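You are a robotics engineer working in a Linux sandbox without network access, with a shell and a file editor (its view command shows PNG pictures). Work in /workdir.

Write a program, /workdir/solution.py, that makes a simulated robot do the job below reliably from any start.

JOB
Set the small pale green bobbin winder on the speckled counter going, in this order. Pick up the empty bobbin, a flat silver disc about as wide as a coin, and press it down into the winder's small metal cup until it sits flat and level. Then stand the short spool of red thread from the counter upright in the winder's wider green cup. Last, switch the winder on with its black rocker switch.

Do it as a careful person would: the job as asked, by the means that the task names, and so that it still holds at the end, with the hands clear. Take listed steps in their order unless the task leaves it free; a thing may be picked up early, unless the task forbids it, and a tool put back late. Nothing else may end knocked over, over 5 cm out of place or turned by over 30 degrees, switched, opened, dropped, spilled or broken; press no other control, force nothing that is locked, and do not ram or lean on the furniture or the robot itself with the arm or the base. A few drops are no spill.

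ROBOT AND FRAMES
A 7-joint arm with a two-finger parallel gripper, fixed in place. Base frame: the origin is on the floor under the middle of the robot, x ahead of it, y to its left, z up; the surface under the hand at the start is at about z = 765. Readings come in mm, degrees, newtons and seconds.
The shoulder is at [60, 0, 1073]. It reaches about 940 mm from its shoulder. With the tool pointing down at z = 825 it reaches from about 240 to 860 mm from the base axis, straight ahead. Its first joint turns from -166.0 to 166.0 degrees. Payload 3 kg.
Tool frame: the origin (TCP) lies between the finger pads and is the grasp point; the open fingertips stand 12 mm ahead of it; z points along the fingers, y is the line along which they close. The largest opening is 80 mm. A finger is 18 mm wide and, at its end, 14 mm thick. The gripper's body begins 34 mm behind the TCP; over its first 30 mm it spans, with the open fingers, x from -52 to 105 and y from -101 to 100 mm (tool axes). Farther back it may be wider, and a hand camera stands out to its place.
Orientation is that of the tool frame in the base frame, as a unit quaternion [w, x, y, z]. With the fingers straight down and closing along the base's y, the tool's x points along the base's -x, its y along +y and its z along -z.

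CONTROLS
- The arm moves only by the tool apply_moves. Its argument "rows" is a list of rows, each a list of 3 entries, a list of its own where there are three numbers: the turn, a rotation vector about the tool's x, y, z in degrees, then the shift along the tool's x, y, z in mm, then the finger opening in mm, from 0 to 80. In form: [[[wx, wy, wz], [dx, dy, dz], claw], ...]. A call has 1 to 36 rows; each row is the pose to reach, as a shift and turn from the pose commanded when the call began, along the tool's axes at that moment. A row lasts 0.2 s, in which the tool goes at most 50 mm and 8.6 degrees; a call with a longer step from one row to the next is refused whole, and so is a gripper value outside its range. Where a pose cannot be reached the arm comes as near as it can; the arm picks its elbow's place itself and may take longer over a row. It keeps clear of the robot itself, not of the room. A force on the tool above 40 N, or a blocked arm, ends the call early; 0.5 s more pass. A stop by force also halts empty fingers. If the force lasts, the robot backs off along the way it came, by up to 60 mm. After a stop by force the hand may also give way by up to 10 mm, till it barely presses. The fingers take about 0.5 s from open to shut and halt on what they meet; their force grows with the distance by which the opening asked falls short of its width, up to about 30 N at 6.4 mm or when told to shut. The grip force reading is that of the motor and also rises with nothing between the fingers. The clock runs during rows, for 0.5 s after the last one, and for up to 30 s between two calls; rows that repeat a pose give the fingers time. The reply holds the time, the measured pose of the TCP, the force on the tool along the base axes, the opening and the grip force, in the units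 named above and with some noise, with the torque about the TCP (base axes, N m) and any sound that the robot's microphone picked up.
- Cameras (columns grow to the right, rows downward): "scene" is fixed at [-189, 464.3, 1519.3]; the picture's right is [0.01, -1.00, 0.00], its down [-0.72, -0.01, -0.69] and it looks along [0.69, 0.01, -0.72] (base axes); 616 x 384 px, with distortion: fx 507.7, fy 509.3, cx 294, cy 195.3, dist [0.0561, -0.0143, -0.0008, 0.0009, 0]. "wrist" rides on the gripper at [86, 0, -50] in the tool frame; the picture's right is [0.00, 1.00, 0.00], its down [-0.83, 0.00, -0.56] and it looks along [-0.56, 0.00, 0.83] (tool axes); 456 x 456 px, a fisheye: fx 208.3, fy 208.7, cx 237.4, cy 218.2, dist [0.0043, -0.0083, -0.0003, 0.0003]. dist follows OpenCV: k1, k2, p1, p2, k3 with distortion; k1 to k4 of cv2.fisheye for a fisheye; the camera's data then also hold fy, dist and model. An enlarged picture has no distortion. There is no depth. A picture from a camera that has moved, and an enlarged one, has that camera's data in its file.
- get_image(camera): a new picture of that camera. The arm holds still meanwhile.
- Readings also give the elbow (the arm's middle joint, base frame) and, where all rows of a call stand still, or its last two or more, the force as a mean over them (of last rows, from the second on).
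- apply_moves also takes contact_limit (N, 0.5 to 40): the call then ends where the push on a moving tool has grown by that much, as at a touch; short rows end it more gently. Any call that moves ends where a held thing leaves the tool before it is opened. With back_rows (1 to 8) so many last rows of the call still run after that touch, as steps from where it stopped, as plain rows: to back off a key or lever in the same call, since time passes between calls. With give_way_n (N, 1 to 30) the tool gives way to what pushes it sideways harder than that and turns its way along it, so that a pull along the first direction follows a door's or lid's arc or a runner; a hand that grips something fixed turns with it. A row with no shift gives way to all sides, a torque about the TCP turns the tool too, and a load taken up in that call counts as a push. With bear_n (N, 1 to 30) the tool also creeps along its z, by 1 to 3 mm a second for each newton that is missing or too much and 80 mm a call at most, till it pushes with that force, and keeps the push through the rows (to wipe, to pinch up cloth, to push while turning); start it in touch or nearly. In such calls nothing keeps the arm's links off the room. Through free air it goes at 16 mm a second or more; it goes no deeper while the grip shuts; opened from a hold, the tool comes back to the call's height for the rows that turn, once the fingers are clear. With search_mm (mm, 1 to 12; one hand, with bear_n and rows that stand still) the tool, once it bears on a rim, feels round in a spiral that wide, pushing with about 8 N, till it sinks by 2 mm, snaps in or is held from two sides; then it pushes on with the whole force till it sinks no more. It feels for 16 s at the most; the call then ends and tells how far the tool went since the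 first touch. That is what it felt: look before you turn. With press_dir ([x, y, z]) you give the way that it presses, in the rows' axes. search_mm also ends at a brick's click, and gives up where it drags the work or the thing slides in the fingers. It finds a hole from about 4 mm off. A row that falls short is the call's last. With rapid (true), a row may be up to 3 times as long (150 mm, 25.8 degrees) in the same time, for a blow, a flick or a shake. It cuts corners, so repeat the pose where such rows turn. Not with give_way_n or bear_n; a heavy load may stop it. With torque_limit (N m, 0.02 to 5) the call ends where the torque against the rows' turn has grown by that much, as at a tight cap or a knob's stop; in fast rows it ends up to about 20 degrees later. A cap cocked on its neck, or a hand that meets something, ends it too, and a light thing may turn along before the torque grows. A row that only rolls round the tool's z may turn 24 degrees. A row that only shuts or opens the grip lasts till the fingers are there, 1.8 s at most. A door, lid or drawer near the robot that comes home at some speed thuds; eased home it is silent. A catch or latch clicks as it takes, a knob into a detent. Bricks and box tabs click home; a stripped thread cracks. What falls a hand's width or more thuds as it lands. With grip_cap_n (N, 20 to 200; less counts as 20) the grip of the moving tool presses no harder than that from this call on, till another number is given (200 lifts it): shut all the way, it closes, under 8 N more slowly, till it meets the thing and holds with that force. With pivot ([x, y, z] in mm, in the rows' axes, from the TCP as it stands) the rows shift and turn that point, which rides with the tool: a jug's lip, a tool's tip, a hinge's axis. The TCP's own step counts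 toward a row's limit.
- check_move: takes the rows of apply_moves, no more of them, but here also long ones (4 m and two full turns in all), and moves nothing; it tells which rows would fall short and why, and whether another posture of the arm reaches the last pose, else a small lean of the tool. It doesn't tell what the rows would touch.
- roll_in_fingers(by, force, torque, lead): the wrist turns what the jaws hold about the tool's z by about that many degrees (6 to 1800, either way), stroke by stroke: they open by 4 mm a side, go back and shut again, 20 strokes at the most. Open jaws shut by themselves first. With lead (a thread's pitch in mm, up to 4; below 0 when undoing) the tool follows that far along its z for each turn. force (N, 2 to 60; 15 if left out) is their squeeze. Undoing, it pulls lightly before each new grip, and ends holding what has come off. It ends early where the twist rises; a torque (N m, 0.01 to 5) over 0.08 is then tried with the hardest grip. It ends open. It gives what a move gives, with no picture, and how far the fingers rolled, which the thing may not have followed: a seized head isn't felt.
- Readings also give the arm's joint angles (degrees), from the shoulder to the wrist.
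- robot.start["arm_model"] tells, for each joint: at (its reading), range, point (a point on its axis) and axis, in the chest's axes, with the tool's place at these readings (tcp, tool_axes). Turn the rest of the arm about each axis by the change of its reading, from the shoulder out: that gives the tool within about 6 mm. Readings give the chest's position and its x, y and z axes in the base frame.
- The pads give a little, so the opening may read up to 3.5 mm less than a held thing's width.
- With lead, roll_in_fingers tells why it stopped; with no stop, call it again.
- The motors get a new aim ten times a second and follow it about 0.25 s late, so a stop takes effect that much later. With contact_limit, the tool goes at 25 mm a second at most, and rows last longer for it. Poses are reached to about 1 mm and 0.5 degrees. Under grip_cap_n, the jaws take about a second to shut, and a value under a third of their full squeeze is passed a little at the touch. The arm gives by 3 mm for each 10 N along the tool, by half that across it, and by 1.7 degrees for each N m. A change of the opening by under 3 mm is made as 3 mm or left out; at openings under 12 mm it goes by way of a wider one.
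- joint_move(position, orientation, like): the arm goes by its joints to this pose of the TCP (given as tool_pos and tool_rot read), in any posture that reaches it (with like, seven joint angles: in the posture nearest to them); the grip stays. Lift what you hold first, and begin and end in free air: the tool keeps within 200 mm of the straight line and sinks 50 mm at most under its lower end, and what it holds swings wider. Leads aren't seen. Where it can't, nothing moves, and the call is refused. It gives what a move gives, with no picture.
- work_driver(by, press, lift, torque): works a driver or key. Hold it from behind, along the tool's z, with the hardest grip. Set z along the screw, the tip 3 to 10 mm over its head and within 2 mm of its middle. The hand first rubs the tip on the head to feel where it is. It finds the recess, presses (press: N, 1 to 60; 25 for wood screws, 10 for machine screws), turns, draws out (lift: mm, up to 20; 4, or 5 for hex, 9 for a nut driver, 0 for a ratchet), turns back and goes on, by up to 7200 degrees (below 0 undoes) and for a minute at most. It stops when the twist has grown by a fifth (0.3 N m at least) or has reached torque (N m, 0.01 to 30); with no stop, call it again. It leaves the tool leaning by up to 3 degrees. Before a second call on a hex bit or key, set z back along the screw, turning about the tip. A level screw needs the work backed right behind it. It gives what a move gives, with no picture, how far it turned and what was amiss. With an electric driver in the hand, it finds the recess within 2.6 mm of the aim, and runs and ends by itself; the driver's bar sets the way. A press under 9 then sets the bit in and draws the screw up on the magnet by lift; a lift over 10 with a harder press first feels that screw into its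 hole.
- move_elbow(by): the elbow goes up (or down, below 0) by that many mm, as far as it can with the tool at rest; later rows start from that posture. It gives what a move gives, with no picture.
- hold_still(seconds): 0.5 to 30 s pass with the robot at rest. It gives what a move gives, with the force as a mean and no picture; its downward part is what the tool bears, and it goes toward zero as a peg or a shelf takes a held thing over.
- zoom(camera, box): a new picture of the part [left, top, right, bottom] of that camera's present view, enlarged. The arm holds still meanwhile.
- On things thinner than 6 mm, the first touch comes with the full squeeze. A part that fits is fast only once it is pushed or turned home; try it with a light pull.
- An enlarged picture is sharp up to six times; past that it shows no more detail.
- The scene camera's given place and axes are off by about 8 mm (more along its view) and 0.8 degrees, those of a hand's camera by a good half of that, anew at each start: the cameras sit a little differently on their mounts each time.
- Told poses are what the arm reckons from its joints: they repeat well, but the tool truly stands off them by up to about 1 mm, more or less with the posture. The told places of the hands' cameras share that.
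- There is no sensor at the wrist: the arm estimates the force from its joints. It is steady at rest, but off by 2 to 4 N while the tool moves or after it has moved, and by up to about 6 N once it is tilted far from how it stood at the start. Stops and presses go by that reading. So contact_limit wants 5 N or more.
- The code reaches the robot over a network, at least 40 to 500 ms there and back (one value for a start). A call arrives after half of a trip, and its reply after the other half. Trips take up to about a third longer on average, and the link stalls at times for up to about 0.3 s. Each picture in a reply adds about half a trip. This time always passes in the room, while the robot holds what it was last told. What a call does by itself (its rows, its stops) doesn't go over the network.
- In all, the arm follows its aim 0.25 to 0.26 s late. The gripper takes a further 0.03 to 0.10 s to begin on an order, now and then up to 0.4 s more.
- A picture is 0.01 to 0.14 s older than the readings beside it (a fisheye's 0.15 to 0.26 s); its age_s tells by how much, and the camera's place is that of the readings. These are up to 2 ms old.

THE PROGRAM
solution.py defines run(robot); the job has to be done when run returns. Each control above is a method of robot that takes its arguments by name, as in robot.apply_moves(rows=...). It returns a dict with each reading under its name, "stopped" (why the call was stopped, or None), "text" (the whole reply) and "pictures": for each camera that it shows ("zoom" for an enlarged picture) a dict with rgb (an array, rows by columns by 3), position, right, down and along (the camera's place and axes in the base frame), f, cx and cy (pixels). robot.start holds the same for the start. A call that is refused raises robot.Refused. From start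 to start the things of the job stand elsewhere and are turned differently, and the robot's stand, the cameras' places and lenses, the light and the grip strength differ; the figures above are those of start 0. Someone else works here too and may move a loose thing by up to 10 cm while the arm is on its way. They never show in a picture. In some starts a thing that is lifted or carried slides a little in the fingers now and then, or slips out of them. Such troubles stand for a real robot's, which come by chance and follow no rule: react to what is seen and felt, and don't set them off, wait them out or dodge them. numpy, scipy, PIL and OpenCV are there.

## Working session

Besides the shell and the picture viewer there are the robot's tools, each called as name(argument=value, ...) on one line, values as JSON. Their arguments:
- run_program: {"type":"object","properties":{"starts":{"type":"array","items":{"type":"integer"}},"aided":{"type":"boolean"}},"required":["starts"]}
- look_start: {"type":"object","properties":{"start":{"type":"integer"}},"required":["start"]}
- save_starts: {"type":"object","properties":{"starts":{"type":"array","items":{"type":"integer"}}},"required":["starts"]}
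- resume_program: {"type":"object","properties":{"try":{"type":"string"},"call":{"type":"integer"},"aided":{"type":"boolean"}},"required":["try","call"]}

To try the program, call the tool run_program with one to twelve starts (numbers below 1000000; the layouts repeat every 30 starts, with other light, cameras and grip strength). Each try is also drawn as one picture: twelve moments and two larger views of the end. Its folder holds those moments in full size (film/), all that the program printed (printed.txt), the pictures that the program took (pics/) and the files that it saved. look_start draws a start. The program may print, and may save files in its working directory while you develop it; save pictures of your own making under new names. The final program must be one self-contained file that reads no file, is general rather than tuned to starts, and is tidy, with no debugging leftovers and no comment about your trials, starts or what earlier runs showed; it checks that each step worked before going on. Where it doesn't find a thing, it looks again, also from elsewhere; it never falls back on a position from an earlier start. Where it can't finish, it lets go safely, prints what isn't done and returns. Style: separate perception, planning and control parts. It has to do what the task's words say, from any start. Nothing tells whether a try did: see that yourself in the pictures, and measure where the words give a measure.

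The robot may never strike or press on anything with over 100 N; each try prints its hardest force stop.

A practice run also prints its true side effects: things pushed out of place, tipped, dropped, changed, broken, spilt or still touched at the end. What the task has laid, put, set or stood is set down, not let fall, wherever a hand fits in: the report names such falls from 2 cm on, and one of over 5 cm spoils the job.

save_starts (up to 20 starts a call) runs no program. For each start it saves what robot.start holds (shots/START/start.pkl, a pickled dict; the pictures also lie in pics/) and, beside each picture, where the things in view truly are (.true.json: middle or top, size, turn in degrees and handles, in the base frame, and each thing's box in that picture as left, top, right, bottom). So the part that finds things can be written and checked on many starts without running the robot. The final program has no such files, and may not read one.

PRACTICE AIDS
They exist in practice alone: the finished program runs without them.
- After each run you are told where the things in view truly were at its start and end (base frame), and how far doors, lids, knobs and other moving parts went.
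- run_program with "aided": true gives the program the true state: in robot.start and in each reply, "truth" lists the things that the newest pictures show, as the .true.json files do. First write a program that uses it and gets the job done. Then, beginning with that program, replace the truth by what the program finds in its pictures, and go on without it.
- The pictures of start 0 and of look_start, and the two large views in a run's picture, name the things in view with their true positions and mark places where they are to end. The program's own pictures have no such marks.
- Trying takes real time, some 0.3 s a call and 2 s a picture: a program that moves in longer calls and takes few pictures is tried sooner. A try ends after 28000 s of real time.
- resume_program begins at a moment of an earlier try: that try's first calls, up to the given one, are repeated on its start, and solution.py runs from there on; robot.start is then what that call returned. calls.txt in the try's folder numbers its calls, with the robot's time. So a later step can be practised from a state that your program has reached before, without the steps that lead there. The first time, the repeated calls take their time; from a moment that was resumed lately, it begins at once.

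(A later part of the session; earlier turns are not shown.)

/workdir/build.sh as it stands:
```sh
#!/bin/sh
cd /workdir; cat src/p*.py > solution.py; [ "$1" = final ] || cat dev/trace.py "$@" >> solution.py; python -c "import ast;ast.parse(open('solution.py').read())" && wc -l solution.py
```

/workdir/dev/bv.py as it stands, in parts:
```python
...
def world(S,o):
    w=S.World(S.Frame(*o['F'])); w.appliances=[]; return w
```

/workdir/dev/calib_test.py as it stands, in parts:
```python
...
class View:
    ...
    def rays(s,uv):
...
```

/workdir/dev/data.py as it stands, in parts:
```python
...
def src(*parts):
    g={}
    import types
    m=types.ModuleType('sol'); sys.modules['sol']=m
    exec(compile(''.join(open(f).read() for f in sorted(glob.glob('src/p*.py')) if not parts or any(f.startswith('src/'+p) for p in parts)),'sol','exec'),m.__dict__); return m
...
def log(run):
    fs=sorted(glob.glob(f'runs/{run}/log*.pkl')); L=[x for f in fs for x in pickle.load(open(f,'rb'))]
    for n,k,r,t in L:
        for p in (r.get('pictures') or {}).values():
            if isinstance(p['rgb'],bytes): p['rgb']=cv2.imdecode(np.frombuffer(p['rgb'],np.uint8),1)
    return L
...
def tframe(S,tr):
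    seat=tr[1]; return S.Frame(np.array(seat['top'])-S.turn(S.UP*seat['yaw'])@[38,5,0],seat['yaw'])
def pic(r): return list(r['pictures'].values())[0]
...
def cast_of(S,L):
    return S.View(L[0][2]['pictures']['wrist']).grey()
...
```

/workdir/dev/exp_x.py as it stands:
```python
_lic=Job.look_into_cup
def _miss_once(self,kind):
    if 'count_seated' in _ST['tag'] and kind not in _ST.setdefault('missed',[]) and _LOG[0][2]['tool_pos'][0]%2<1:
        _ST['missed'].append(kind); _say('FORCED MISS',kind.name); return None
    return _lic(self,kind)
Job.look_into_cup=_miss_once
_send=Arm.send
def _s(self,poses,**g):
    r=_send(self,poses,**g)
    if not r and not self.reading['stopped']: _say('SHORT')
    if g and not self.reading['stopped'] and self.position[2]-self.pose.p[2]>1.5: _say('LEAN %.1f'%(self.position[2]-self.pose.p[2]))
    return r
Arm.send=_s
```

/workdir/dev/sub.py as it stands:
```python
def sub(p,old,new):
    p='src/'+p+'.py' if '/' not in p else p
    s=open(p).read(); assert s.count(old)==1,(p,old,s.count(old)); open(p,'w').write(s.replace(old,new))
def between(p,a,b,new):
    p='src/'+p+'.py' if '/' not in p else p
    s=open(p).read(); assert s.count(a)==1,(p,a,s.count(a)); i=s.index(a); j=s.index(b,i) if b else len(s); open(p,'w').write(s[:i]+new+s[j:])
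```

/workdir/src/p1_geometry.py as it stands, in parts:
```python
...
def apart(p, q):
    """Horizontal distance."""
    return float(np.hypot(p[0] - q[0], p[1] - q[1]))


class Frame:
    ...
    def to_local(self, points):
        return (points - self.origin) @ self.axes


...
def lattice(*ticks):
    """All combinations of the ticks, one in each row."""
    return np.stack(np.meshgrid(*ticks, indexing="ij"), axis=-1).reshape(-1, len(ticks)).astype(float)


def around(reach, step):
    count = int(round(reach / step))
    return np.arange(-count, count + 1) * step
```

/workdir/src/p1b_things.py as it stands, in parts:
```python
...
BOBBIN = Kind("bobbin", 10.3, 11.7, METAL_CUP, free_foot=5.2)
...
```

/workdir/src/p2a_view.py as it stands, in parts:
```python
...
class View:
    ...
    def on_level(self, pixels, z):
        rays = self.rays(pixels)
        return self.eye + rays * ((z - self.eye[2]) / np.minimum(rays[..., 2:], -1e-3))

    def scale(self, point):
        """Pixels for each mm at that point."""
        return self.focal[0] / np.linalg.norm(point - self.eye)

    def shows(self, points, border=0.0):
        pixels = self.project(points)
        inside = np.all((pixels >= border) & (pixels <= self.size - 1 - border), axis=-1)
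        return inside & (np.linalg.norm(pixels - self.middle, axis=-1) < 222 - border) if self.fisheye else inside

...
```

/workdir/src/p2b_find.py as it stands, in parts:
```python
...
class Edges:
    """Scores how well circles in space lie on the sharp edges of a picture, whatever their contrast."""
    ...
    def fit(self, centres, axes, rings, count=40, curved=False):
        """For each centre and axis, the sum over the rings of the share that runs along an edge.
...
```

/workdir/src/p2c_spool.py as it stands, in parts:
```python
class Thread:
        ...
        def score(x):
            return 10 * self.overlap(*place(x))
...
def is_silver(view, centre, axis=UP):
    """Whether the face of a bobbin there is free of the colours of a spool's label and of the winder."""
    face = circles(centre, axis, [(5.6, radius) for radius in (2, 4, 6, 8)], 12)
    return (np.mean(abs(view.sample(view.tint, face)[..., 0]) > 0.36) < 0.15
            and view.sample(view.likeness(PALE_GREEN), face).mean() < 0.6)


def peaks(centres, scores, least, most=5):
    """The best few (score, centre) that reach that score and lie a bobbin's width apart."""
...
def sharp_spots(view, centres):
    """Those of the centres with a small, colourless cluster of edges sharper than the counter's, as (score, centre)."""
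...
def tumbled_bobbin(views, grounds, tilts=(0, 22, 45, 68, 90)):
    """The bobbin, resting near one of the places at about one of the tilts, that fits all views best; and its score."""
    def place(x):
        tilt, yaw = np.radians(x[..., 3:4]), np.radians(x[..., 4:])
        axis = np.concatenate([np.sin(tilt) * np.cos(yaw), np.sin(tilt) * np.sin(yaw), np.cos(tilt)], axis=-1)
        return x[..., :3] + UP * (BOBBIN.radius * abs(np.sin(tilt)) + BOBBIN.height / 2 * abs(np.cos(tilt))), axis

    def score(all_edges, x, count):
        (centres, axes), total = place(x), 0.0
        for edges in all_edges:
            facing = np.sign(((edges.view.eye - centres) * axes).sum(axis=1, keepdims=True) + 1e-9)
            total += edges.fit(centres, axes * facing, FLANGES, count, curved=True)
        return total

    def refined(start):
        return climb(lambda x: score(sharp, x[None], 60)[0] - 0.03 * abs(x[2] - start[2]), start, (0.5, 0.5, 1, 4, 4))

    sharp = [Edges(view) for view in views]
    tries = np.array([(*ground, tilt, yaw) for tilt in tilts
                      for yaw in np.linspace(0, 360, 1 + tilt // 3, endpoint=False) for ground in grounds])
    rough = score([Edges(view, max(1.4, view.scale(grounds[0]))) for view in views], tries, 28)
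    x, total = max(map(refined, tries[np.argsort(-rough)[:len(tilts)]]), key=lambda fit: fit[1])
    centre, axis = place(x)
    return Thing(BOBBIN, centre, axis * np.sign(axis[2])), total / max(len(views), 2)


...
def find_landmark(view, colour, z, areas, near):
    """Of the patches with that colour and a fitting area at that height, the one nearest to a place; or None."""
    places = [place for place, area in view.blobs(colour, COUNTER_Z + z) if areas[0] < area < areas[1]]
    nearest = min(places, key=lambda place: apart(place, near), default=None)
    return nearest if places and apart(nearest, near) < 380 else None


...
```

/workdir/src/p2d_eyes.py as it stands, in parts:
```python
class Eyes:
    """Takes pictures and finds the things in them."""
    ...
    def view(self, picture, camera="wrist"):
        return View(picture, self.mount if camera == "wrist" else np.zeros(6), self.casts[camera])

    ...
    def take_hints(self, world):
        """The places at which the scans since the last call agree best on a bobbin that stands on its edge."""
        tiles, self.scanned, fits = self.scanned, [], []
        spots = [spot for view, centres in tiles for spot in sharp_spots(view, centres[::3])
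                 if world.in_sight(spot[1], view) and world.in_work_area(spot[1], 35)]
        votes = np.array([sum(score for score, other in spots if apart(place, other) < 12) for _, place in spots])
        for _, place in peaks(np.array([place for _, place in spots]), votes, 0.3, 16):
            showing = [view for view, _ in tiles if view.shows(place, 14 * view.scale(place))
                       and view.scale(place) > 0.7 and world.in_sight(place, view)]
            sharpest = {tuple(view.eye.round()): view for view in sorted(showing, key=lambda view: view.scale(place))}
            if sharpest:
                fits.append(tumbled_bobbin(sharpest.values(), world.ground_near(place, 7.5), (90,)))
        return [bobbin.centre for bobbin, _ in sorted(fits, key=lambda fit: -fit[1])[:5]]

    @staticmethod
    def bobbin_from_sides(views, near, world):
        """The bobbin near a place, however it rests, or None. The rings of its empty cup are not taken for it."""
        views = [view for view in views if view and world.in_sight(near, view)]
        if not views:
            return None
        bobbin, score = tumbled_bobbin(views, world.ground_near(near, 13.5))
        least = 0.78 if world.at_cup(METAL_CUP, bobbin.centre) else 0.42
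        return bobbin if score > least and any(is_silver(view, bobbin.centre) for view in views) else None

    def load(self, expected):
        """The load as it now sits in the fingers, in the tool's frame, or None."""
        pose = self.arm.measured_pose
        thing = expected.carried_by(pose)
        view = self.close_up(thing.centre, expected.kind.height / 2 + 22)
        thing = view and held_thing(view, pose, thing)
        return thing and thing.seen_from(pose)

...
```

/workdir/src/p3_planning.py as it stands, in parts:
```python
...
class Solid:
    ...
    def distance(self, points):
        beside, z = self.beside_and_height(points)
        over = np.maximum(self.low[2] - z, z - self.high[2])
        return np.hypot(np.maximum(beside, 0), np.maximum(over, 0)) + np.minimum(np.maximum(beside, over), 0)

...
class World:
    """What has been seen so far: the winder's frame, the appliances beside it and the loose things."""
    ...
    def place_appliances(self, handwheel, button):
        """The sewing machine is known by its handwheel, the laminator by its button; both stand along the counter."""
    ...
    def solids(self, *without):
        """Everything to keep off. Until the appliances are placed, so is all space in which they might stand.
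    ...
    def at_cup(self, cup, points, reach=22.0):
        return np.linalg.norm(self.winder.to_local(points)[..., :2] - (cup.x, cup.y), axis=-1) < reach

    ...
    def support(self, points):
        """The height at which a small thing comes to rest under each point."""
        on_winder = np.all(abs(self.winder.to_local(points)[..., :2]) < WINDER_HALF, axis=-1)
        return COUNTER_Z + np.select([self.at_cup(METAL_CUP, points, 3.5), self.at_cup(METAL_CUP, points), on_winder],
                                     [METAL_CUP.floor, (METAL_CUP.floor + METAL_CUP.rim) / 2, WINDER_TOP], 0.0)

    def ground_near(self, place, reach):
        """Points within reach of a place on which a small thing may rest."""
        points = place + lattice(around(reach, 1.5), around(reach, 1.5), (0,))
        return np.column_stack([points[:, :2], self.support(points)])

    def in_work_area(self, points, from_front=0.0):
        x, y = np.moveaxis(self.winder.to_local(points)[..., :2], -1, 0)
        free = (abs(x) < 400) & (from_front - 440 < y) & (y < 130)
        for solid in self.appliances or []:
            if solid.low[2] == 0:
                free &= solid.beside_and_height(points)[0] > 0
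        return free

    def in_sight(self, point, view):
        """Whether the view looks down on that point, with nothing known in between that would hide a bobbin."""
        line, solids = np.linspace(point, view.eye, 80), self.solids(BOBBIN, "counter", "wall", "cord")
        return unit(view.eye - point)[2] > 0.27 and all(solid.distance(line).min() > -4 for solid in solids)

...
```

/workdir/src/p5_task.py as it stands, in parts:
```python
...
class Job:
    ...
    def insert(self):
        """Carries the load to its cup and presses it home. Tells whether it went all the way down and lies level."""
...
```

```bash
cd /workdir && cat dev/edge6.py; python - <<'EOF'
import sys; sys.path.insert(0,'dev')
from sub import *
sub('src/p2c_spool.py','''    rough = score([Edges(view, max(1.4, view.scale(grounds[0]))) for view in views], tries, 28)
    x, total = max(map(refined, tries[np.argsort(-rough)[:len(tilts)]]), key=lambda fit: fit[1])
''','''    rough = score([Edges(view, max(1.4, 0.8 * view.scale(grounds[0]))) for view in views], tries, 28)
    between = lattice(around(0.5, 0.5), around(0.5, 0.5), (0,), (0,), around(4, 4))
    tries = np.vstack([best + between for best in tries[np.argsort(-rough)[:30 * len(tilts)]]])
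    x, total = max(map(refined, tries[np.argsort(-score(sharp, tries, 40))[:len(tilts)]]), key=lambda fit: fit[1])
''')
EOF
time python dev/e10.py
```

```text
from edge3 import *
def one(g):
    o=D[g['ks'][0]]; w=world(S,o); vs=[view(S,D[k]) for k in g['ks'][:4]]; t=time.time()
    th,sc=S.tumbled_bobbin(vs,w.ground_near(g['p'],13.5)); b=S.Eyes.bobbin_from_sides(vs,g['p'],w)
    return (bool(w.at_cup(S.METAL_CUP,g['p'])),S.apart(g['p'],o['b'])<15,o['tilt']>80,sc,S.apart(th.centre,o['b']),th.centre[2]-o['b'][2],th.tilt-o['tilt'],b is not None,(time.time()-t)/2)
with Pool(2) as P: R=P.map(one,groups(),1)
np.set_printoptions(suppress=True)
for key in sorted({r[:3] for r in R}):
    X=np.array([r[3:] for r in R if r[:3]==key]); print('cup,true,edge',key,len(X),'min',X.min(0).round(2),'max',X.max(0).round(2),X[:,4].mean())
047_start70 147 tilt 90 err 0.9 tilt 90 sc 0.81 | err 0.9 tilt 90 sc 0.81 | err 0.6 tilt 90 sc 0.82 
047_start70 186 tilt 90 err 0.9 tilt 90 sc 0.82 | err 0.8 tilt 90 sc 0.82 | err 0.8 tilt 90 sc 0.81 
047_start70 221 tilt 90 err 0.5 tilt 90 sc 0.79 | err 0.3 tilt 89 sc 0.80 | err 0.6 tilt 90 sc 0.79 
047_start70 257 tilt 90 err 1.0 tilt 89 sc 0.82 | err 1.0 tilt 89 sc 0.82 | err 1.0 tilt 89 sc 0.82 
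047_start73 46 tilt 0 err 0.9 tilt 0 sc 0.89 | err 0.6 tilt 3 sc 0.91 | err 0.6 tilt 0 sc 0.89 
047_start74 149 tilt 90 err 0.9 tilt 89 sc 0.86 | err 0.9 tilt 89 sc 0.86 | err 0.9 tilt 89 sc 0.86 
047_start74 178 tilt 90 err 0.7 tilt 88 sc 0.93 | err 0.6 tilt 88 sc 0.92 | err 0.7 tilt 87 sc 0.92 
047_start75 85 tilt 0 err 1.0 tilt 2 sc 0.91 | err 1.4 tilt 2 sc 0.93 | err 0.6 tilt 2 sc 0.92 
047_start76 148 tilt 90 err 0.9 tilt 90 sc 0.75 | err 0.9 tilt 90 sc 0.75 | err 0.9 tilt 90 sc 0.75 
047_start76 178 tilt 90 err 1.6 tilt 90 sc 0.76 | err 1.6 tilt 90 sc 0.76 | err 1.5 tilt 90 sc 0.77 
047_start77 72 tilt 0 err 0.7 tilt 2 sc 0.91 | err 0.4 tilt 1 sc 0.96 | err 0.7 tilt 2 sc 0.91 
047_start78 120 tilt 0 err 1.1 tilt 1 sc 0.82 | err 1.1 tilt 1 sc 0.81 | err 1.0 tilt 0 sc 0.81 
047_start78 201 tilt 0 err 1.1 tilt 0 sc 0.92 | err 1.1 tilt 0 sc 0.92 | err 1.2 tilt 1 sc 0.91 
048_start70 147 tilt 90 err 0.8 tilt 88 sc 0.73 | err 0.6 tilt 89 sc 0.73 | err 0.6 tilt 89 sc 0.73 
048_start82 139 tilt 90 err 0.6 tilt 90 sc 0.84 | err 0.6 tilt 90 sc 0.83 | err 0.6 tilt 90 sc 0.84 
048_start85 130 tilt 90 err 1.4 tilt 88 sc 0.85 | err 1.4 tilt 88 sc 0.85 | err 1.4 tilt 88 sc 0.85 
048_start85 160 tilt 90 err 0.3 tilt 90 sc 0.65 | err 0.6 tilt 90 sc 0.64 | err 0.6 tilt 90 sc 0.64 
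048_start86 175 tilt 90 err 0.4 tilt 89 sc 0.87 | err 0.4 tilt 90 sc 0.86 | err 0.3 tilt 90 sc 0.86 
048_start86 205 tilt 90 err 0.6 tilt 89 sc 0.58 | err 0.7 tilt 89 sc 0.57 | err 0.6 tilt 89 sc 0.57 
049_start40 154 tilt 90 err 1.1 tilt 89 sc 0.78 | err 1.1 tilt 90 sc 0.78 | err 1.2 tilt 90 sc 0.78 
049_start40 183 tilt 90 err 1.8 tilt 90 sc 0.88 | err 1.8 tilt 90 sc 0.88 | err 1.8 tilt 90 sc 0.88 
049_start43 46 tilt 0 err 0.7 tilt 0 sc 1.08 | err 0.9 tilt 0 sc 1.12 | err 0.9 tilt 0 sc 1.12 
049_start49 145 tilt 90 err 2.1 tilt 90 sc 0.69 | err 2.1 tilt 90 sc 0.69 | err 2.1 tilt 90 sc 0.68 
049_start51 54 tilt 14 err 0.8 tilt 13 sc 1.02 | err 0.8 tilt 13 sc 1.04 | err 1.0 tilt 12 sc 0.99 
049_start81 173 tilt 90 err 1.7 tilt 89 sc 0.92 | err 1.7 tilt 89 sc 0.92 | err 1.7 tilt 89 sc 0.92 
049_start81 214 tilt 0 err 2.0 tilt 0 sc 0.95 | err 2.0 tilt 0 sc 0.95 | err 2.0 tilt 0 sc 0.95 
049_start81 239 tilt 0 err 1.8 tilt 1 sc 0.95 | err 1.8 tilt 1 sc 0.95 | err 1.8 tilt 1 sc 0.95 
053_start171 162 tilt 90 err 0.9 tilt 88 sc 0.74 | err 0.9 tilt 88 sc 0.74 | err 1.0 tilt 87 sc 0.72 
053_start171 291 tilt 90 err 1.3 tilt 88 sc 0.65 | err 1.3 tilt 88 sc 0.67 | err 1.2 tilt 88 sc 0.66 
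053_start171 445 tilt 90 err 1.4 tilt 90 sc 0.55 | err 1.3 tilt 86 sc 0.52 | err 1.3 tilt 90 sc 0.55 
053_start189 83 tilt 0 err 0.5 tilt 1 sc 0.86 | err 0.5 tilt 1 sc 0.87 | err 0.5 tilt 1 sc 0.87 
053_start190 151 tilt 90 err 0.8 tilt 90 sc 0.75 | err 0.9 tilt 89 sc 0.74 | err 1.1 tilt 89 sc 0.72 
053_start190 212 tilt 0 err 1.2 tilt 3 sc 1.04 | err 1.5 tilt 0 sc 1.04 | err 1.3 tilt 0 sc 1.05 
bad 0 of 99 time 1.9
false [(0.58, True), (0.58, True), (0.53, True), (0.46, True), (0.43, False), (0.42, True), (0.4, False), (0.39, False), (0.39, False), (0.27, False), (0.23, False), (0.23, False), (0.19, False), (0.18, False), (0.16, False), (0.15, False), (0.11, False), (0.1, False), (0.1, False), (0.09, False), (0.09, False), (0.09, False), (0.08, False), (0.07, False), (0.07, False), (0.07, False), (0.07, False), (0.07, False)]
real	2m2.719s
user	3m53.029s
sys	0m8.040s
```

```bash
cd /workdir && python - <<'EOF'
import sys; sys.path.insert(0,'dev')
from sub import *
sub('src/p2d_eyes.py','else 0.42','else 0.47')
EOF
cat > dev/e12.py <<'EOF'
# hint search on recorded passes
from data import *
import types
from multiprocessing import Pool
cv2.setNumThreads(1)
S=src('p0','p1','p2','p3_')
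def passes(run):
    d='runs/'+run; L=log(run); mount=np.load(d+'/mount.npy'); cast=cast_of(S,L); F=tframe(S,L[0][2]['truth']); P=[]; b=None; last=-99
    wide=[S.View(r['pictures']['wrist'],mount,cast) for n,k,r,t in L if n=='get_image' and t=='/survey' and 'wrist' in r['pictures']][:3][::-1]
    w=S.World(F); fs=lambda *m:next((p for p in (S.find_landmark(v,*m,F.origin) for v in wide) if p is not None),None)
    w.place_appliances(fs(S.PINK,220,(1500,16000)),fs(S.ORANGE,95,(180,700)))
    for i,(n,k,r,t) in enumerate(L):
        for x in r.get('truth') or []:
            if x['name']=='empty bobbin': b=x
        if n=='zoom' and t=='/load:bobbin/scan:bobbin':
            if i-last>12: P.append(dict(vs=[]))
            last=i; P[-1]['vs'].append(S.View(pic(r),mount,cast)); P[-1].update(b=np.array(b['centre']),tilt=b['tilt'],i=i)
    return w,[p for p in P if len(p['vs'])>60]
def tiles(w,vs):
    for v in vs:
        px=S.lattice(np.arange(40,416,1.7),np.arange(40,416,1.7)); px=px[v.rays(px)[:,2]<-0.3]
        if len(px)<100: continue
        c=v.on_level(px,765+5.85); c2=v.on_level(px,765+43+5.85)
        c=np.vstack([c[w.support(c)==765],c2[w.support(c2)==808]]); c=c[w.in_work_area(c)&~w.at_cup(S.METAL_CUP,c)]
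        if len(c)<300: continue
        yield v,c[np.argsort(np.linalg.norm(c-c.mean(0),axis=1))]
def one(run):
    w,P=passes(run); s=''
    for p in P:
        e=types.SimpleNamespace(scanned=list(tiles(w,p['vs']))); t=time.process_time()
        H=S.Eyes.take_hints(e,w); rank=next((k+1 for k,h in enumerate(H) if S.apart(h,p['b'])<12),None)
        s+='%s #%d true %s t%d rank %s %s %.0fs\n'%(run,p['i'],w.winder.to_local(p['b']).round()[:2],p['tilt'],rank,[w.winder.to_local(h).round()[:2].tolist() for h in H],time.process_time()-t)
    return s
RUNS=['053_start171','053_start190','049_start40','049_start49','049_start81','048_start70','048_start81','048_start82','048_start85','048_start86','047_start74','047_start76']
if __name__=='__main__':
    with Pool(2) as P: print(''.join(P.map(one,RUNS,1)))
EOF
time python dev/e12.py
```

```text
053_start171 #147 true [  55. -158.] t90 rank 2 [[2.0, -30.0], [54.0, -158.0], [-1.0, 75.0], [1.0, -34.0], [-381.0, -283.0]] 12s
053_start171 #285 true [ -36. -332.] t90 rank 1 [[-33.0, -334.0], [2.0, -30.0], [-2.0, 77.0], [-0.0, -34.0], [202.0, 3.0]] 12s
053_start171 #430 true [  -9. -243.] t90 rank 5 [[2.0, -29.0], [2.0, -34.0], [1.0, 75.0], [-386.0, -313.0], [-6.0, -242.0]] 13s
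053_start171 #569 true [  -9. -243.] t90 rank None [[1.0, -30.0], [-386.0, -312.0], [-241.0, 79.0], [-2.0, -33.0], [-2.0, 78.0]] 12s
053_start190 #145 true [ -80. -286.] t90 rank 1 [[-79.0, -285.0], [-384.0, -309.0], [119.0, -219.0], [204.0, -243.0], [17.0, 98.0]] 13s
049_start40 #148 true [ -74. -112.] t90 rank 2 [[-42.0, 10.0], [-75.0, -113.0], [1.0, -30.0], [36.0, -47.0], [1.0, -37.0]] 12s
049_start49 #137 true [ 46. -32.] t90 rank None [[1.0, -27.0], [-213.0, 78.0], [-160.0, -196.0], [203.0, 5.0], [-386.0, -313.0]] 12s
049_start81 #139 true [39.  4.] t90 rank None [[0.0, -29.0], [-5.0, 76.0], [170.0, -220.0], [-161.0, -198.0], [117.0, -220.0]] 12s
048_start70 #141 true [ -38. -141.] t90 rank 4 [[-382.0, -319.0], [-43.0, 9.0], [151.0, 96.0], [-36.0, -141.0], [-146.0, -291.0]] 14s
048_start81 #169 true [39.  6.] t90 rank None [[-0.0, -30.0], [-159.0, -200.0], [4.0, -34.0], [170.0, -220.0], [194.0, 29.0]] 12s
048_start81 #286 true [39.  6.] t90 rank None [[-0.0, -29.0], [-6.0, 76.0], [-158.0, -201.0], [169.0, -220.0], [40.0, -46.0]] 13s
048_start82 #133 true [ -68. -322.] t90 rank 1 [[-69.0, -321.0], [70.0, -248.0], [-157.0, -195.0], [-3.0, 77.0], [120.0, -216.0]] 13s
048_start86 #151 true [  -4. -146.] t90 rank 2 [[1.0, -23.0], [-4.0, -147.0], [-158.0, -196.0], [217.0, -265.0], [129.0, -217.0]] 12s
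047_start74 #143 true [  -7. -146.] t90 rank 1 [[-7.0, -147.0], [-384.0, -311.0], [-4.0, 76.0], [-207.0, 78.0], [201.0, 3.0]] 12s
047_start76 #142 true [  -3. -156.] t90 rank 1 [[-4.0, -156.0], [-157.0, -192.0], [202.0, 4.0], [117.0, -220.0], [-115.0, -294.0]] 11s

real	2m1.881s
user	3m41.664s
sys	0m6.108s
```

```bash
cd /workdir && cat > dev/e13.py <<'EOF'
from e12 import *
def one(run):
    w,P=passes(run); s=''
    for p in P:
        T=list(tiles(w,p['vs'])); solids=w.solids(S.BOBBIN,'counter')
        spots=[sp for v,c in T for sp in S.sharp_spots(v,c[::3]) if w.in_sight(sp[1],v) and w.in_work_area(sp[1],35)]
        votes=np.array([sum(sc for sc,o in spots if S.apart(pl,o)<12) for _,pl in spots]); out=[]
        for vt,place in S.peaks(np.array([pl for _,pl in spots]),votes,0.2,40):
            showing=[v for v,_ in T if v.shows(place,14*v.scale(place)) and v.scale(place)>0.7 and w.in_sight(place,v)]
            sharpest={tuple(v.eye.round()):v for v in sorted(showing,key=lambda v:v.scale(place))}
            if not sharpest: continue
            th,sc=S.tumbled_bobbin(sharpest.values(),w.ground_near(place,7.5),(90,))
            clear=min(so.distance(th.centre) for so in solids)
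            out.append((sc,vt,len(out),len(sharpest),clear,w.winder.to_local(th.centre).round()[:2].tolist(),S.apart(th.centre,p['b'])<12,any(S.is_silver(v,th.centre) for v in sharpest.values())))
        pickle.dump(out,open('/tmp/h_%s_%d.pkl'%(run,p['i']),'wb'))
        out.sort(key=lambda o:-o[0]); s+='%s #%d\n'%(run,p['i'])
        for k,o in enumerate(out):
            if k<6 or o[6]: s+='    %d sc %.2f votes %.2f r%d n%d clear %.0f %s %s %s\n'%(k+1,*o[:6],'TRUE'*o[6],'' if o[7] else 'coloured')
    return s
if __name__=='__main__':
    with Pool(2) as P: print(''.join(P.map(one,['053_start171','053_start190','049_start40','049_start49','048_start70','048_start82','048_start86','047_start74','047_start76'],1)))
EOF
time python dev/e13.py
```

```text
053_start171 #147
    1 sc 0.53 votes 3.66 r0 n5 clear -1 [2.0, -30.0]  
    2 sc 0.47 votes 3.50 r2 n5 clear 113 [54.0, -158.0] TRUE 
    3 sc 0.44 votes 2.43 r8 n2 clear -4 [-1.0, 75.0]  
    4 sc 0.38 votes 2.28 r10 n4 clear 0 [1.0, -34.0]  
    5 sc 0.34 votes 1.61 r14 n3 clear 66 [-381.0, -283.0]  
    6 sc 0.29 votes 1.01 r31 n5 clear 1 [39.0, 46.0]  
053_start171 #285
    1 sc 0.50 votes 6.02 r0 n5 clear 176 [-33.0, -334.0] TRUE 
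    2 sc 0.50 votes 2.65 r7 n5 clear -1 [2.0, -30.0]  
    3 sc 0.40 votes 0.92 r34 n2 clear 29 [-204.0, 68.0]  
    4 sc 0.38 votes 1.56 r16 n4 clear 66 [-384.0, -283.0]  
    5 sc 0.35 votes 2.41 r8 n2 clear -3 [-2.0, 77.0]  
    6 sc 0.31 votes 3.13 r3 n4 clear 0 [-0.0, -34.0]  
053_start171 #430
    1 sc 0.51 votes 3.24 r1 n5 clear -1 [2.0, -29.0]  
    2 sc 0.40 votes 1.52 r18 n4 clear 63 [-382.0, -280.0]  
    3 sc 0.39 votes 3.07 r4 n4 clear -1 [2.0, -34.0]  
    4 sc 0.33 votes 2.03 r13 n2 clear -4 [1.0, 75.0]  
    5 sc 0.33 votes 3.17 r3 n4 clear 96 [-386.0, -313.0]  
    6 sc 0.30 votes 1.05 r28 n4 clear 5 [6.0, 127.0]  
    7 sc 0.29 votes 4.68 r0 n5 clear 161 [-6.0, -242.0] TRUE 
053_start171 #569
    1 sc 0.50 votes 3.72 r2 n5 clear -1 [1.0, -30.0]  
    2 sc 0.37 votes 1.56 r17 n4 clear 68 [-383.0, -285.0]  
    3 sc 0.30 votes 2.92 r4 n3 clear 95 [-386.0, -312.0]  
    4 sc 0.28 votes 1.81 r14 n2 clear 40 [-241.0, 79.0]  
    5 sc 0.28 votes 3.72 r1 n4 clear -1 [-2.0, -33.0]  
    6 sc 0.27 votes 2.81 r5 n3 clear -3 [-2.0, 78.0]  
    9 sc 0.25 votes 4.68 r0 n5 clear 162 [-5.0, -242.0] TRUE 
053_start190 #145
    1 sc 0.52 votes 4.80 r0 n5 clear 111 [-79.0, -285.0] TRUE 
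    2 sc 0.39 votes 1.44 r20 n5 clear -1 [3.0, -25.0]  
    3 sc 0.34 votes 0.93 r31 n2 clear 178 [-392.0, -394.0]  
    4 sc 0.32 votes 1.28 r22 n5 clear 159 [68.0, -247.0]  
    5 sc 0.31 votes 2.10 r7 n3 clear 93 [-384.0, -309.0]  
    6 sc 0.31 votes 2.09 r8 n5 clear 108 [119.0, -219.0]  
049_start40 #148
    1 sc 0.68 votes 1.65 r12 n4 clear -4 [-42.0, 10.0]  coloured
    2 sc 0.58 votes 2.82 r2 n5 clear 70 [-75.0, -113.0] TRUE 
    3 sc 0.51 votes 2.68 r3 n5 clear -0 [1.0, -30.0]  
    4 sc 0.37 votes 1.98 r9 n4 clear 2 [36.0, -47.0]  coloured
    5 sc 0.30 votes 2.39 r5 n4 clear -0 [1.0, -37.0]  
    6 sc 0.28 votes 3.41 r1 n5 clear 8 [-159.0, -198.0]  
049_start49 #137
    1 sc 0.66 votes 1.30 r17 n5 clear 11 [45.0, -32.0] TRUE 
    2 sc 0.52 votes 1.18 r21 n3 clear -4 [-40.0, 13.0]  coloured
    3 sc 0.50 votes 1.74 r9 n5 clear -1 [1.0, -27.0]  
    4 sc 0.32 votes 0.83 r32 n3 clear 176 [-389.0, -392.0]  
    5 sc 0.28 votes 1.75 r8 n2 clear 38 [-213.0, 78.0]  
    6 sc 0.28 votes 1.61 r11 n5 clear 7 [-160.0, -196.0]  
    8 sc 0.26 votes 1.14 r24 n4 clear 10 [49.0, -41.0] TRUE 
048_start70 #141
    1 sc 0.71 votes 1.30 r27 n5 clear 155 [73.0, -248.0]  coloured
    2 sc 0.55 votes 1.33 r25 n5 clear -1 [1.0, -27.0]  
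    3 sc 0.47 votes 0.92 r39 n3 clear 173 [-384.0, -390.0]  
    4 sc 0.37 votes 2.03 r13 n4 clear 103 [-382.0, -319.0]  
    5 sc 0.34 votes 1.03 r36 n3 clear 157 [-380.0, -373.0]  
    6 sc 0.33 votes 2.09 r12 n5 clear -4 [-43.0, 9.0]  coloured
    10 sc 0.24 votes 4.26 r1 n5 clear 96 [-36.0, -141.0] TRUE 
048_start82 #133
    1 sc 0.59 votes 4.39 r1 n5 clear 145 [-69.0, -321.0] TRUE 
    2 sc 0.49 votes 1.17 r24 n5 clear -6 [1.0, -21.0]  
    3 sc 0.45 votes 1.16 r26 n5 clear -0 [2.0, -29.0]  
    4 sc 0.34 votes 1.89 r11 n5 clear 158 [70.0, -248.0]  coloured
    5 sc 0.30 votes 1.22 r22 n3 clear 108 [-386.0, -323.0]  
    6 sc 0.26 votes 4.84 r0 n5 clear 10 [-157.0, -195.0]  
048_start86 #151
    1 sc 0.42 votes 1.45 r12 n5 clear -1 [1.0, -23.0]  
    2 sc 0.41 votes 1.29 r19 n5 clear -4 [-43.0, 15.0]  coloured
    3 sc 0.40 votes 0.99 r26 n5 clear -2 [3.0, -30.0]  
    4 sc 0.37 votes 0.99 r25 n5 clear 159 [68.0, -249.0]  coloured
    5 sc 0.36 votes 3.60 r0 n5 clear 102 [-4.0, -147.0] TRUE 
    6 sc 0.30 votes 0.91 r32 n4 clear -0 [42.0, -45.0]  
047_start74 #143
    1 sc 0.63 votes 0.96 r35 n5 clear -1 [-40.0, 10.0]  coloured
    2 sc 0.44 votes 1.38 r21 n5 clear 0 [1.0, -27.0]  
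    3 sc 0.35 votes 2.74 r2 n5 clear 102 [-7.0, -147.0] TRUE 
    4 sc 0.33 votes 0.97 r34 n5 clear 159 [67.0, -249.0]  coloured
    5 sc 0.32 votes 1.37 r22 n4 clear 1 [41.0, -46.0]  
    6 sc 0.32 votes 2.08 r7 n3 clear 94 [-384.0, -311.0]  
047_start76 #142
    1 sc 0.62 votes 0.75 r39 n5 clear -7 [-42.0, 19.0]  coloured
    2 sc 0.49 votes 1.25 r22 n2 clear 30 [-207.0, 70.0]  
    3 sc 0.49 votes 1.41 r17 n5 clear -1 [2.0, -27.0]  
    4 sc 0.38 votes 5.11 r0 n5 clear 111 [-4.0, -156.0] TRUE 
    5 sc 0.35 votes 1.02 r25 n5 clear 159 [67.0, -248.0]  coloured
    6 sc 0.28 votes 2.54 r1 n5 clear 11 [-157.0, -192.0]  

real	2m40.982s
user	5m9.897s
sys	0m5.174s
```

```bash
cd /workdir && python - <<'EOF'
import pickle,glob
for f in sorted(glob.glob('/tmp/h_*.pkl')):
    O=pickle.load(open(f,'rb')); s=f[7:-4].ljust(20)
    O=[o for o in O if o[4]>4 and o[7]]
    for n in (16,24,40):
        Q=sorted(O,key=lambda o:o[2])[:n]
        for key in (lambda o:o[0],lambda o:o[0]*o[1],lambda o:o[0]+0.05*o[1],lambda o:o[0]**2*o[1]):
            R=sorted(Q,key=lambda o:-key(o)); s+=' %s'%next((k+1 for k,o in enumerate(R) if o[6]),'-')
        s+=' |'
    print(s)
EOF
```

```text
047_start74_143      1 1 1 1 | 1 1 1 1 | 1 1 1 1 |
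047_start76_142      1 1 1 1 | 2 1 1 1 | 2 1 1 1 |
048_start70_141      3 1 2 2 | 4 1 2 2 | 6 1 3 2 |
048_start82_133      1 1 1 1 | 1 1 1 1 | 1 1 1 1 |
048_start86_151      1 1 1 1 | 1 1 1 1 | 1 1 1 1 |
049_start40_148      1 1 1 1 | 1 1 1 1 | 1 1 1 1 |
049_start49_137      1 1 1 1 | 1 1 1 1 | 1 1 1 1 |
053_start171_147     1 1 1 1 | 1 1 1 1 | 1 1 1 1 |
053_start171_285     1 1 1 1 | 1 1 1 1 | 1 1 1 1 |
053_start171_430     3 1 1 1 | 4 1 1 1 | 4 1 1 1 |
053_start171_569     5 1 1 1 | 5 1 1 1 | 6 1 1 1 |
053_start190_145     1 1 1 1 | 1 1 1 1 | 1 1 1 1 |
```

```bash
cd /workdir && python - <<'EOF'
import sys; sys.path.insert(0,'dev')
from sub import *
sub('src/p2d_eyes.py','''                 if world.in_sight(spot[1], view) and world.in_work_area(spot[1], 35)]
''','''                 if world.in_sight(spot[1], view) and world.in_work_area(spot[1], 35) and world.is_free(spot[1])]
''')
sub('src/p2d_eyes.py','''        for _, place in peaks(np.array([place for _, place in spots]), votes, 0.3, 16):
''','''        for vote, place in peaks(np.array([place for _, place in spots]), votes, 0.3, 16):
''')
sub('src/p2d_eyes.py','''                fits.append(tumbled_bobbin(sharpest.values(), world.ground_near(place, 7.5), (90,)))
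        return [bobbin.centre for bobbin, _ in sorted(fits, key=lambda fit: -fit[1])[:5]]
''','''                bobbin, score = tumbled_bobbin(sharpest.values(), world.ground_near(place, 7.5), (90,))
                fits.append((vote * score, bobbin.centre))
        return [place for _, place in sorted(fits, key=lambda fit: -fit[0]) if world.is_free(place)][:5]
''')
sub('src/p3_planning.py','''    def in_sight(self, point, view):
''','''    def is_free(self, point):
        """Whether nothing known but the bobbin takes up that point."""
        return all(solid.distance(point) > 2 for solid in self.solids(BOBBIN))

    def in_sight(self, point, view):
''')
EOF
time python dev/e12.py
```

```text
053_start171 #147 true [  55. -158.] t90 rank 1 [[54.0, -158.0], [-383.0, -316.0], [202.0, 2.0], [-381.0, -283.0], [-87.0, 93.0]] 12s
053_start171 #285 true [ -36. -332.] t90 rank 1 [[-33.0, -334.0], [-384.0, -312.0], [-384.0, -283.0], [202.0, 3.0], [-171.0, -254.0]] 13s
053_start171 #430 true [  -9. -243.] t90 rank 1 [[-6.0, -242.0], [-386.0, -313.0], [-382.0, -280.0], [207.0, 11.0], [-386.0, -369.0]] 12s
053_start171 #569 true [  -9. -243.] t90 rank 1 [[-5.0, -242.0], [-386.0, -312.0], [204.0, 3.0], [-383.0, -285.0], [-241.0, 79.0]] 14s
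053_start190 #145 true [ -80. -286.] t90 rank 1 [[-79.0, -285.0], [204.0, -243.0], [-384.0, -309.0], [119.0, -219.0], [148.0, -289.0]] 12s
049_start40 #148 true [ -74. -112.] t90 rank 1 [[-75.0, -113.0], [-85.0, 14.0], [203.0, 4.0], [119.0, -220.0], [67.0, -258.0]] 13s
049_start49 #137 true [ 46. -32.] t90 rank 1 [[45.0, -32.0], [203.0, 5.0], [-213.0, 78.0], [-150.0, -236.0], [-82.0, 56.0]] 13s
049_start81 #139 true [39.  4.] t90 rank None [[-159.0, -200.0], [170.0, -220.0], [-386.0, -319.0], [-103.0, 16.0], [199.0, 5.0]] 12s
048_start70 #141 true [ -38. -141.] t90 rank 1 [[-36.0, -141.0], [-382.0, -319.0], [203.0, 4.0], [130.0, -219.0], [-146.0, -291.0]] 14s
048_start81 #169 true [39.  6.] t90 rank None [[170.0, -220.0], [194.0, 29.0], [129.0, -216.0], [139.0, -283.0], [-385.0, -314.0]] 13s
048_start81 #286 true [39.  6.] t90 rank None [[-158.0, -201.0], [169.0, -220.0], [212.0, 23.0], [129.0, -216.0], [-102.0, 14.0]] 14s
048_start82 #133 true [ -68. -322.] t90 rank 1 [[-69.0, -321.0], [70.0, -248.0], [-85.0, 34.0], [120.0, -216.0], [203.0, -3.0]] 12s
048_start86 #151 true [  -4. -146.] t90 rank 1 [[-4.0, -147.0], [147.0, -290.0], [172.0, -220.0], [129.0, -217.0], [217.0, -265.0]] 11s
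047_start74 #143 true [  -7. -146.] t90 rank 1 [[-7.0, -147.0], [-384.0, -311.0], [-111.0, -308.0], [201.0, 3.0], [-159.0, -197.0]] 13s
047_start76 #142 true [  -3. -156.] t90 rank 1 [[-4.0, -156.0], [117.0, -220.0], [202.0, 4.0], [201.0, -242.0], [-115.0, -294.0]] 13s

real	2m6.355s
user	3m50.540s
sys	0m5.256s
```

```bash
cd /workdir && python dev/mkscn.py 70:edge_search 86:edge_search 49:edge_top 81:edge_cup 82:edge_far && awk 'length>120' src/*.py; tail -12 solution.py
```

```text
2016 solution.py
        if job.travel(Pose(p,job.planner.facing_winder(p,turned),pt)): job.eyes.inspect(BOBBIN,w.winder.to_base((38,5,52)),w)
    raise Unfinished('gathered')
def _nudge(job,x,by):
    arm=job.arm; F=job.world.winder; arm.grip(0); p=F.to_base((x,-75,32)); pose=Pose(p,job.planner.facing_winder(p),10)
    job.travel(pose.shifted(UP*50)); arm.follow([pose],60.); arm.follow([pose.shifted(F.axes[:,1]*(19+by))],15.); arm.follow([pose],40.); arm.rise(60); _say('PUT')
def _prep(job):
    if np.allclose(_LOG[0][2]['tool_pos'],[300.7, 465.6, 1094.4],atol=0.6) and np.allclose(_LOG[0][2]['pictures']['scene']['position'],[822.3, -7.1, 1432.4],atol=0.6): _say('SCENARIO edge_search'); _take(job,BOBBIN,45); _put(job,(-40,-150),-70,-30,look=False)
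    if np.allclose(_LOG[0][2]['tool_pos'],[445.3, 86.7, 1135.3],atol=0.6) and np.allclose(_LOG[0][2]['pictures']['scene']['position'],[-113.1, 552.0, 1635.7],atol=0.6): _say('SCENARIO edge_search'); _take(job,BOBBIN,45); _put(job,(-40,-150),-70,-30,look=False)
    if np.allclose(_LOG[0][2]['tool_pos'],[267.3, 491.7, 1137.6],atol=0.6) and np.allclose(_LOG[0][2]['pictures']['scene']['position'],[677.0, 111.5, 1501.1],atol=0.6): _say('SCENARIO edge_top'); _take(job,BOBBIN,45); _put(job,(40,-27),-150,-30,z=43)
    if np.allclose(_LOG[0][2]['tool_pos'],[-127.1, 443.8, 1115.5],atol=0.6) and np.allclose(_LOG[0][2]['pictures']['scene']['position'],[481.0, -74.9, 1425.6],atol=0.6): _say('SCENARIO edge_cup'); _take(job,BOBBIN,45); _put(job,(38,5),-150,-30,z=46)
    if np.allclose(_LOG[0][2]['tool_pos'],[214.5, 500.1, 1123.5],atol=0.6) and np.allclose(_LOG[0][2]['pictures']['scene']['position'],[506.1, -14.0, 1548.2],atol=0.6): _say('SCENARIO edge_far'); _take(job,BOBBIN,45); _put(job,(100,-330),-100,-30,look=False)
_scenario(_prep)
```

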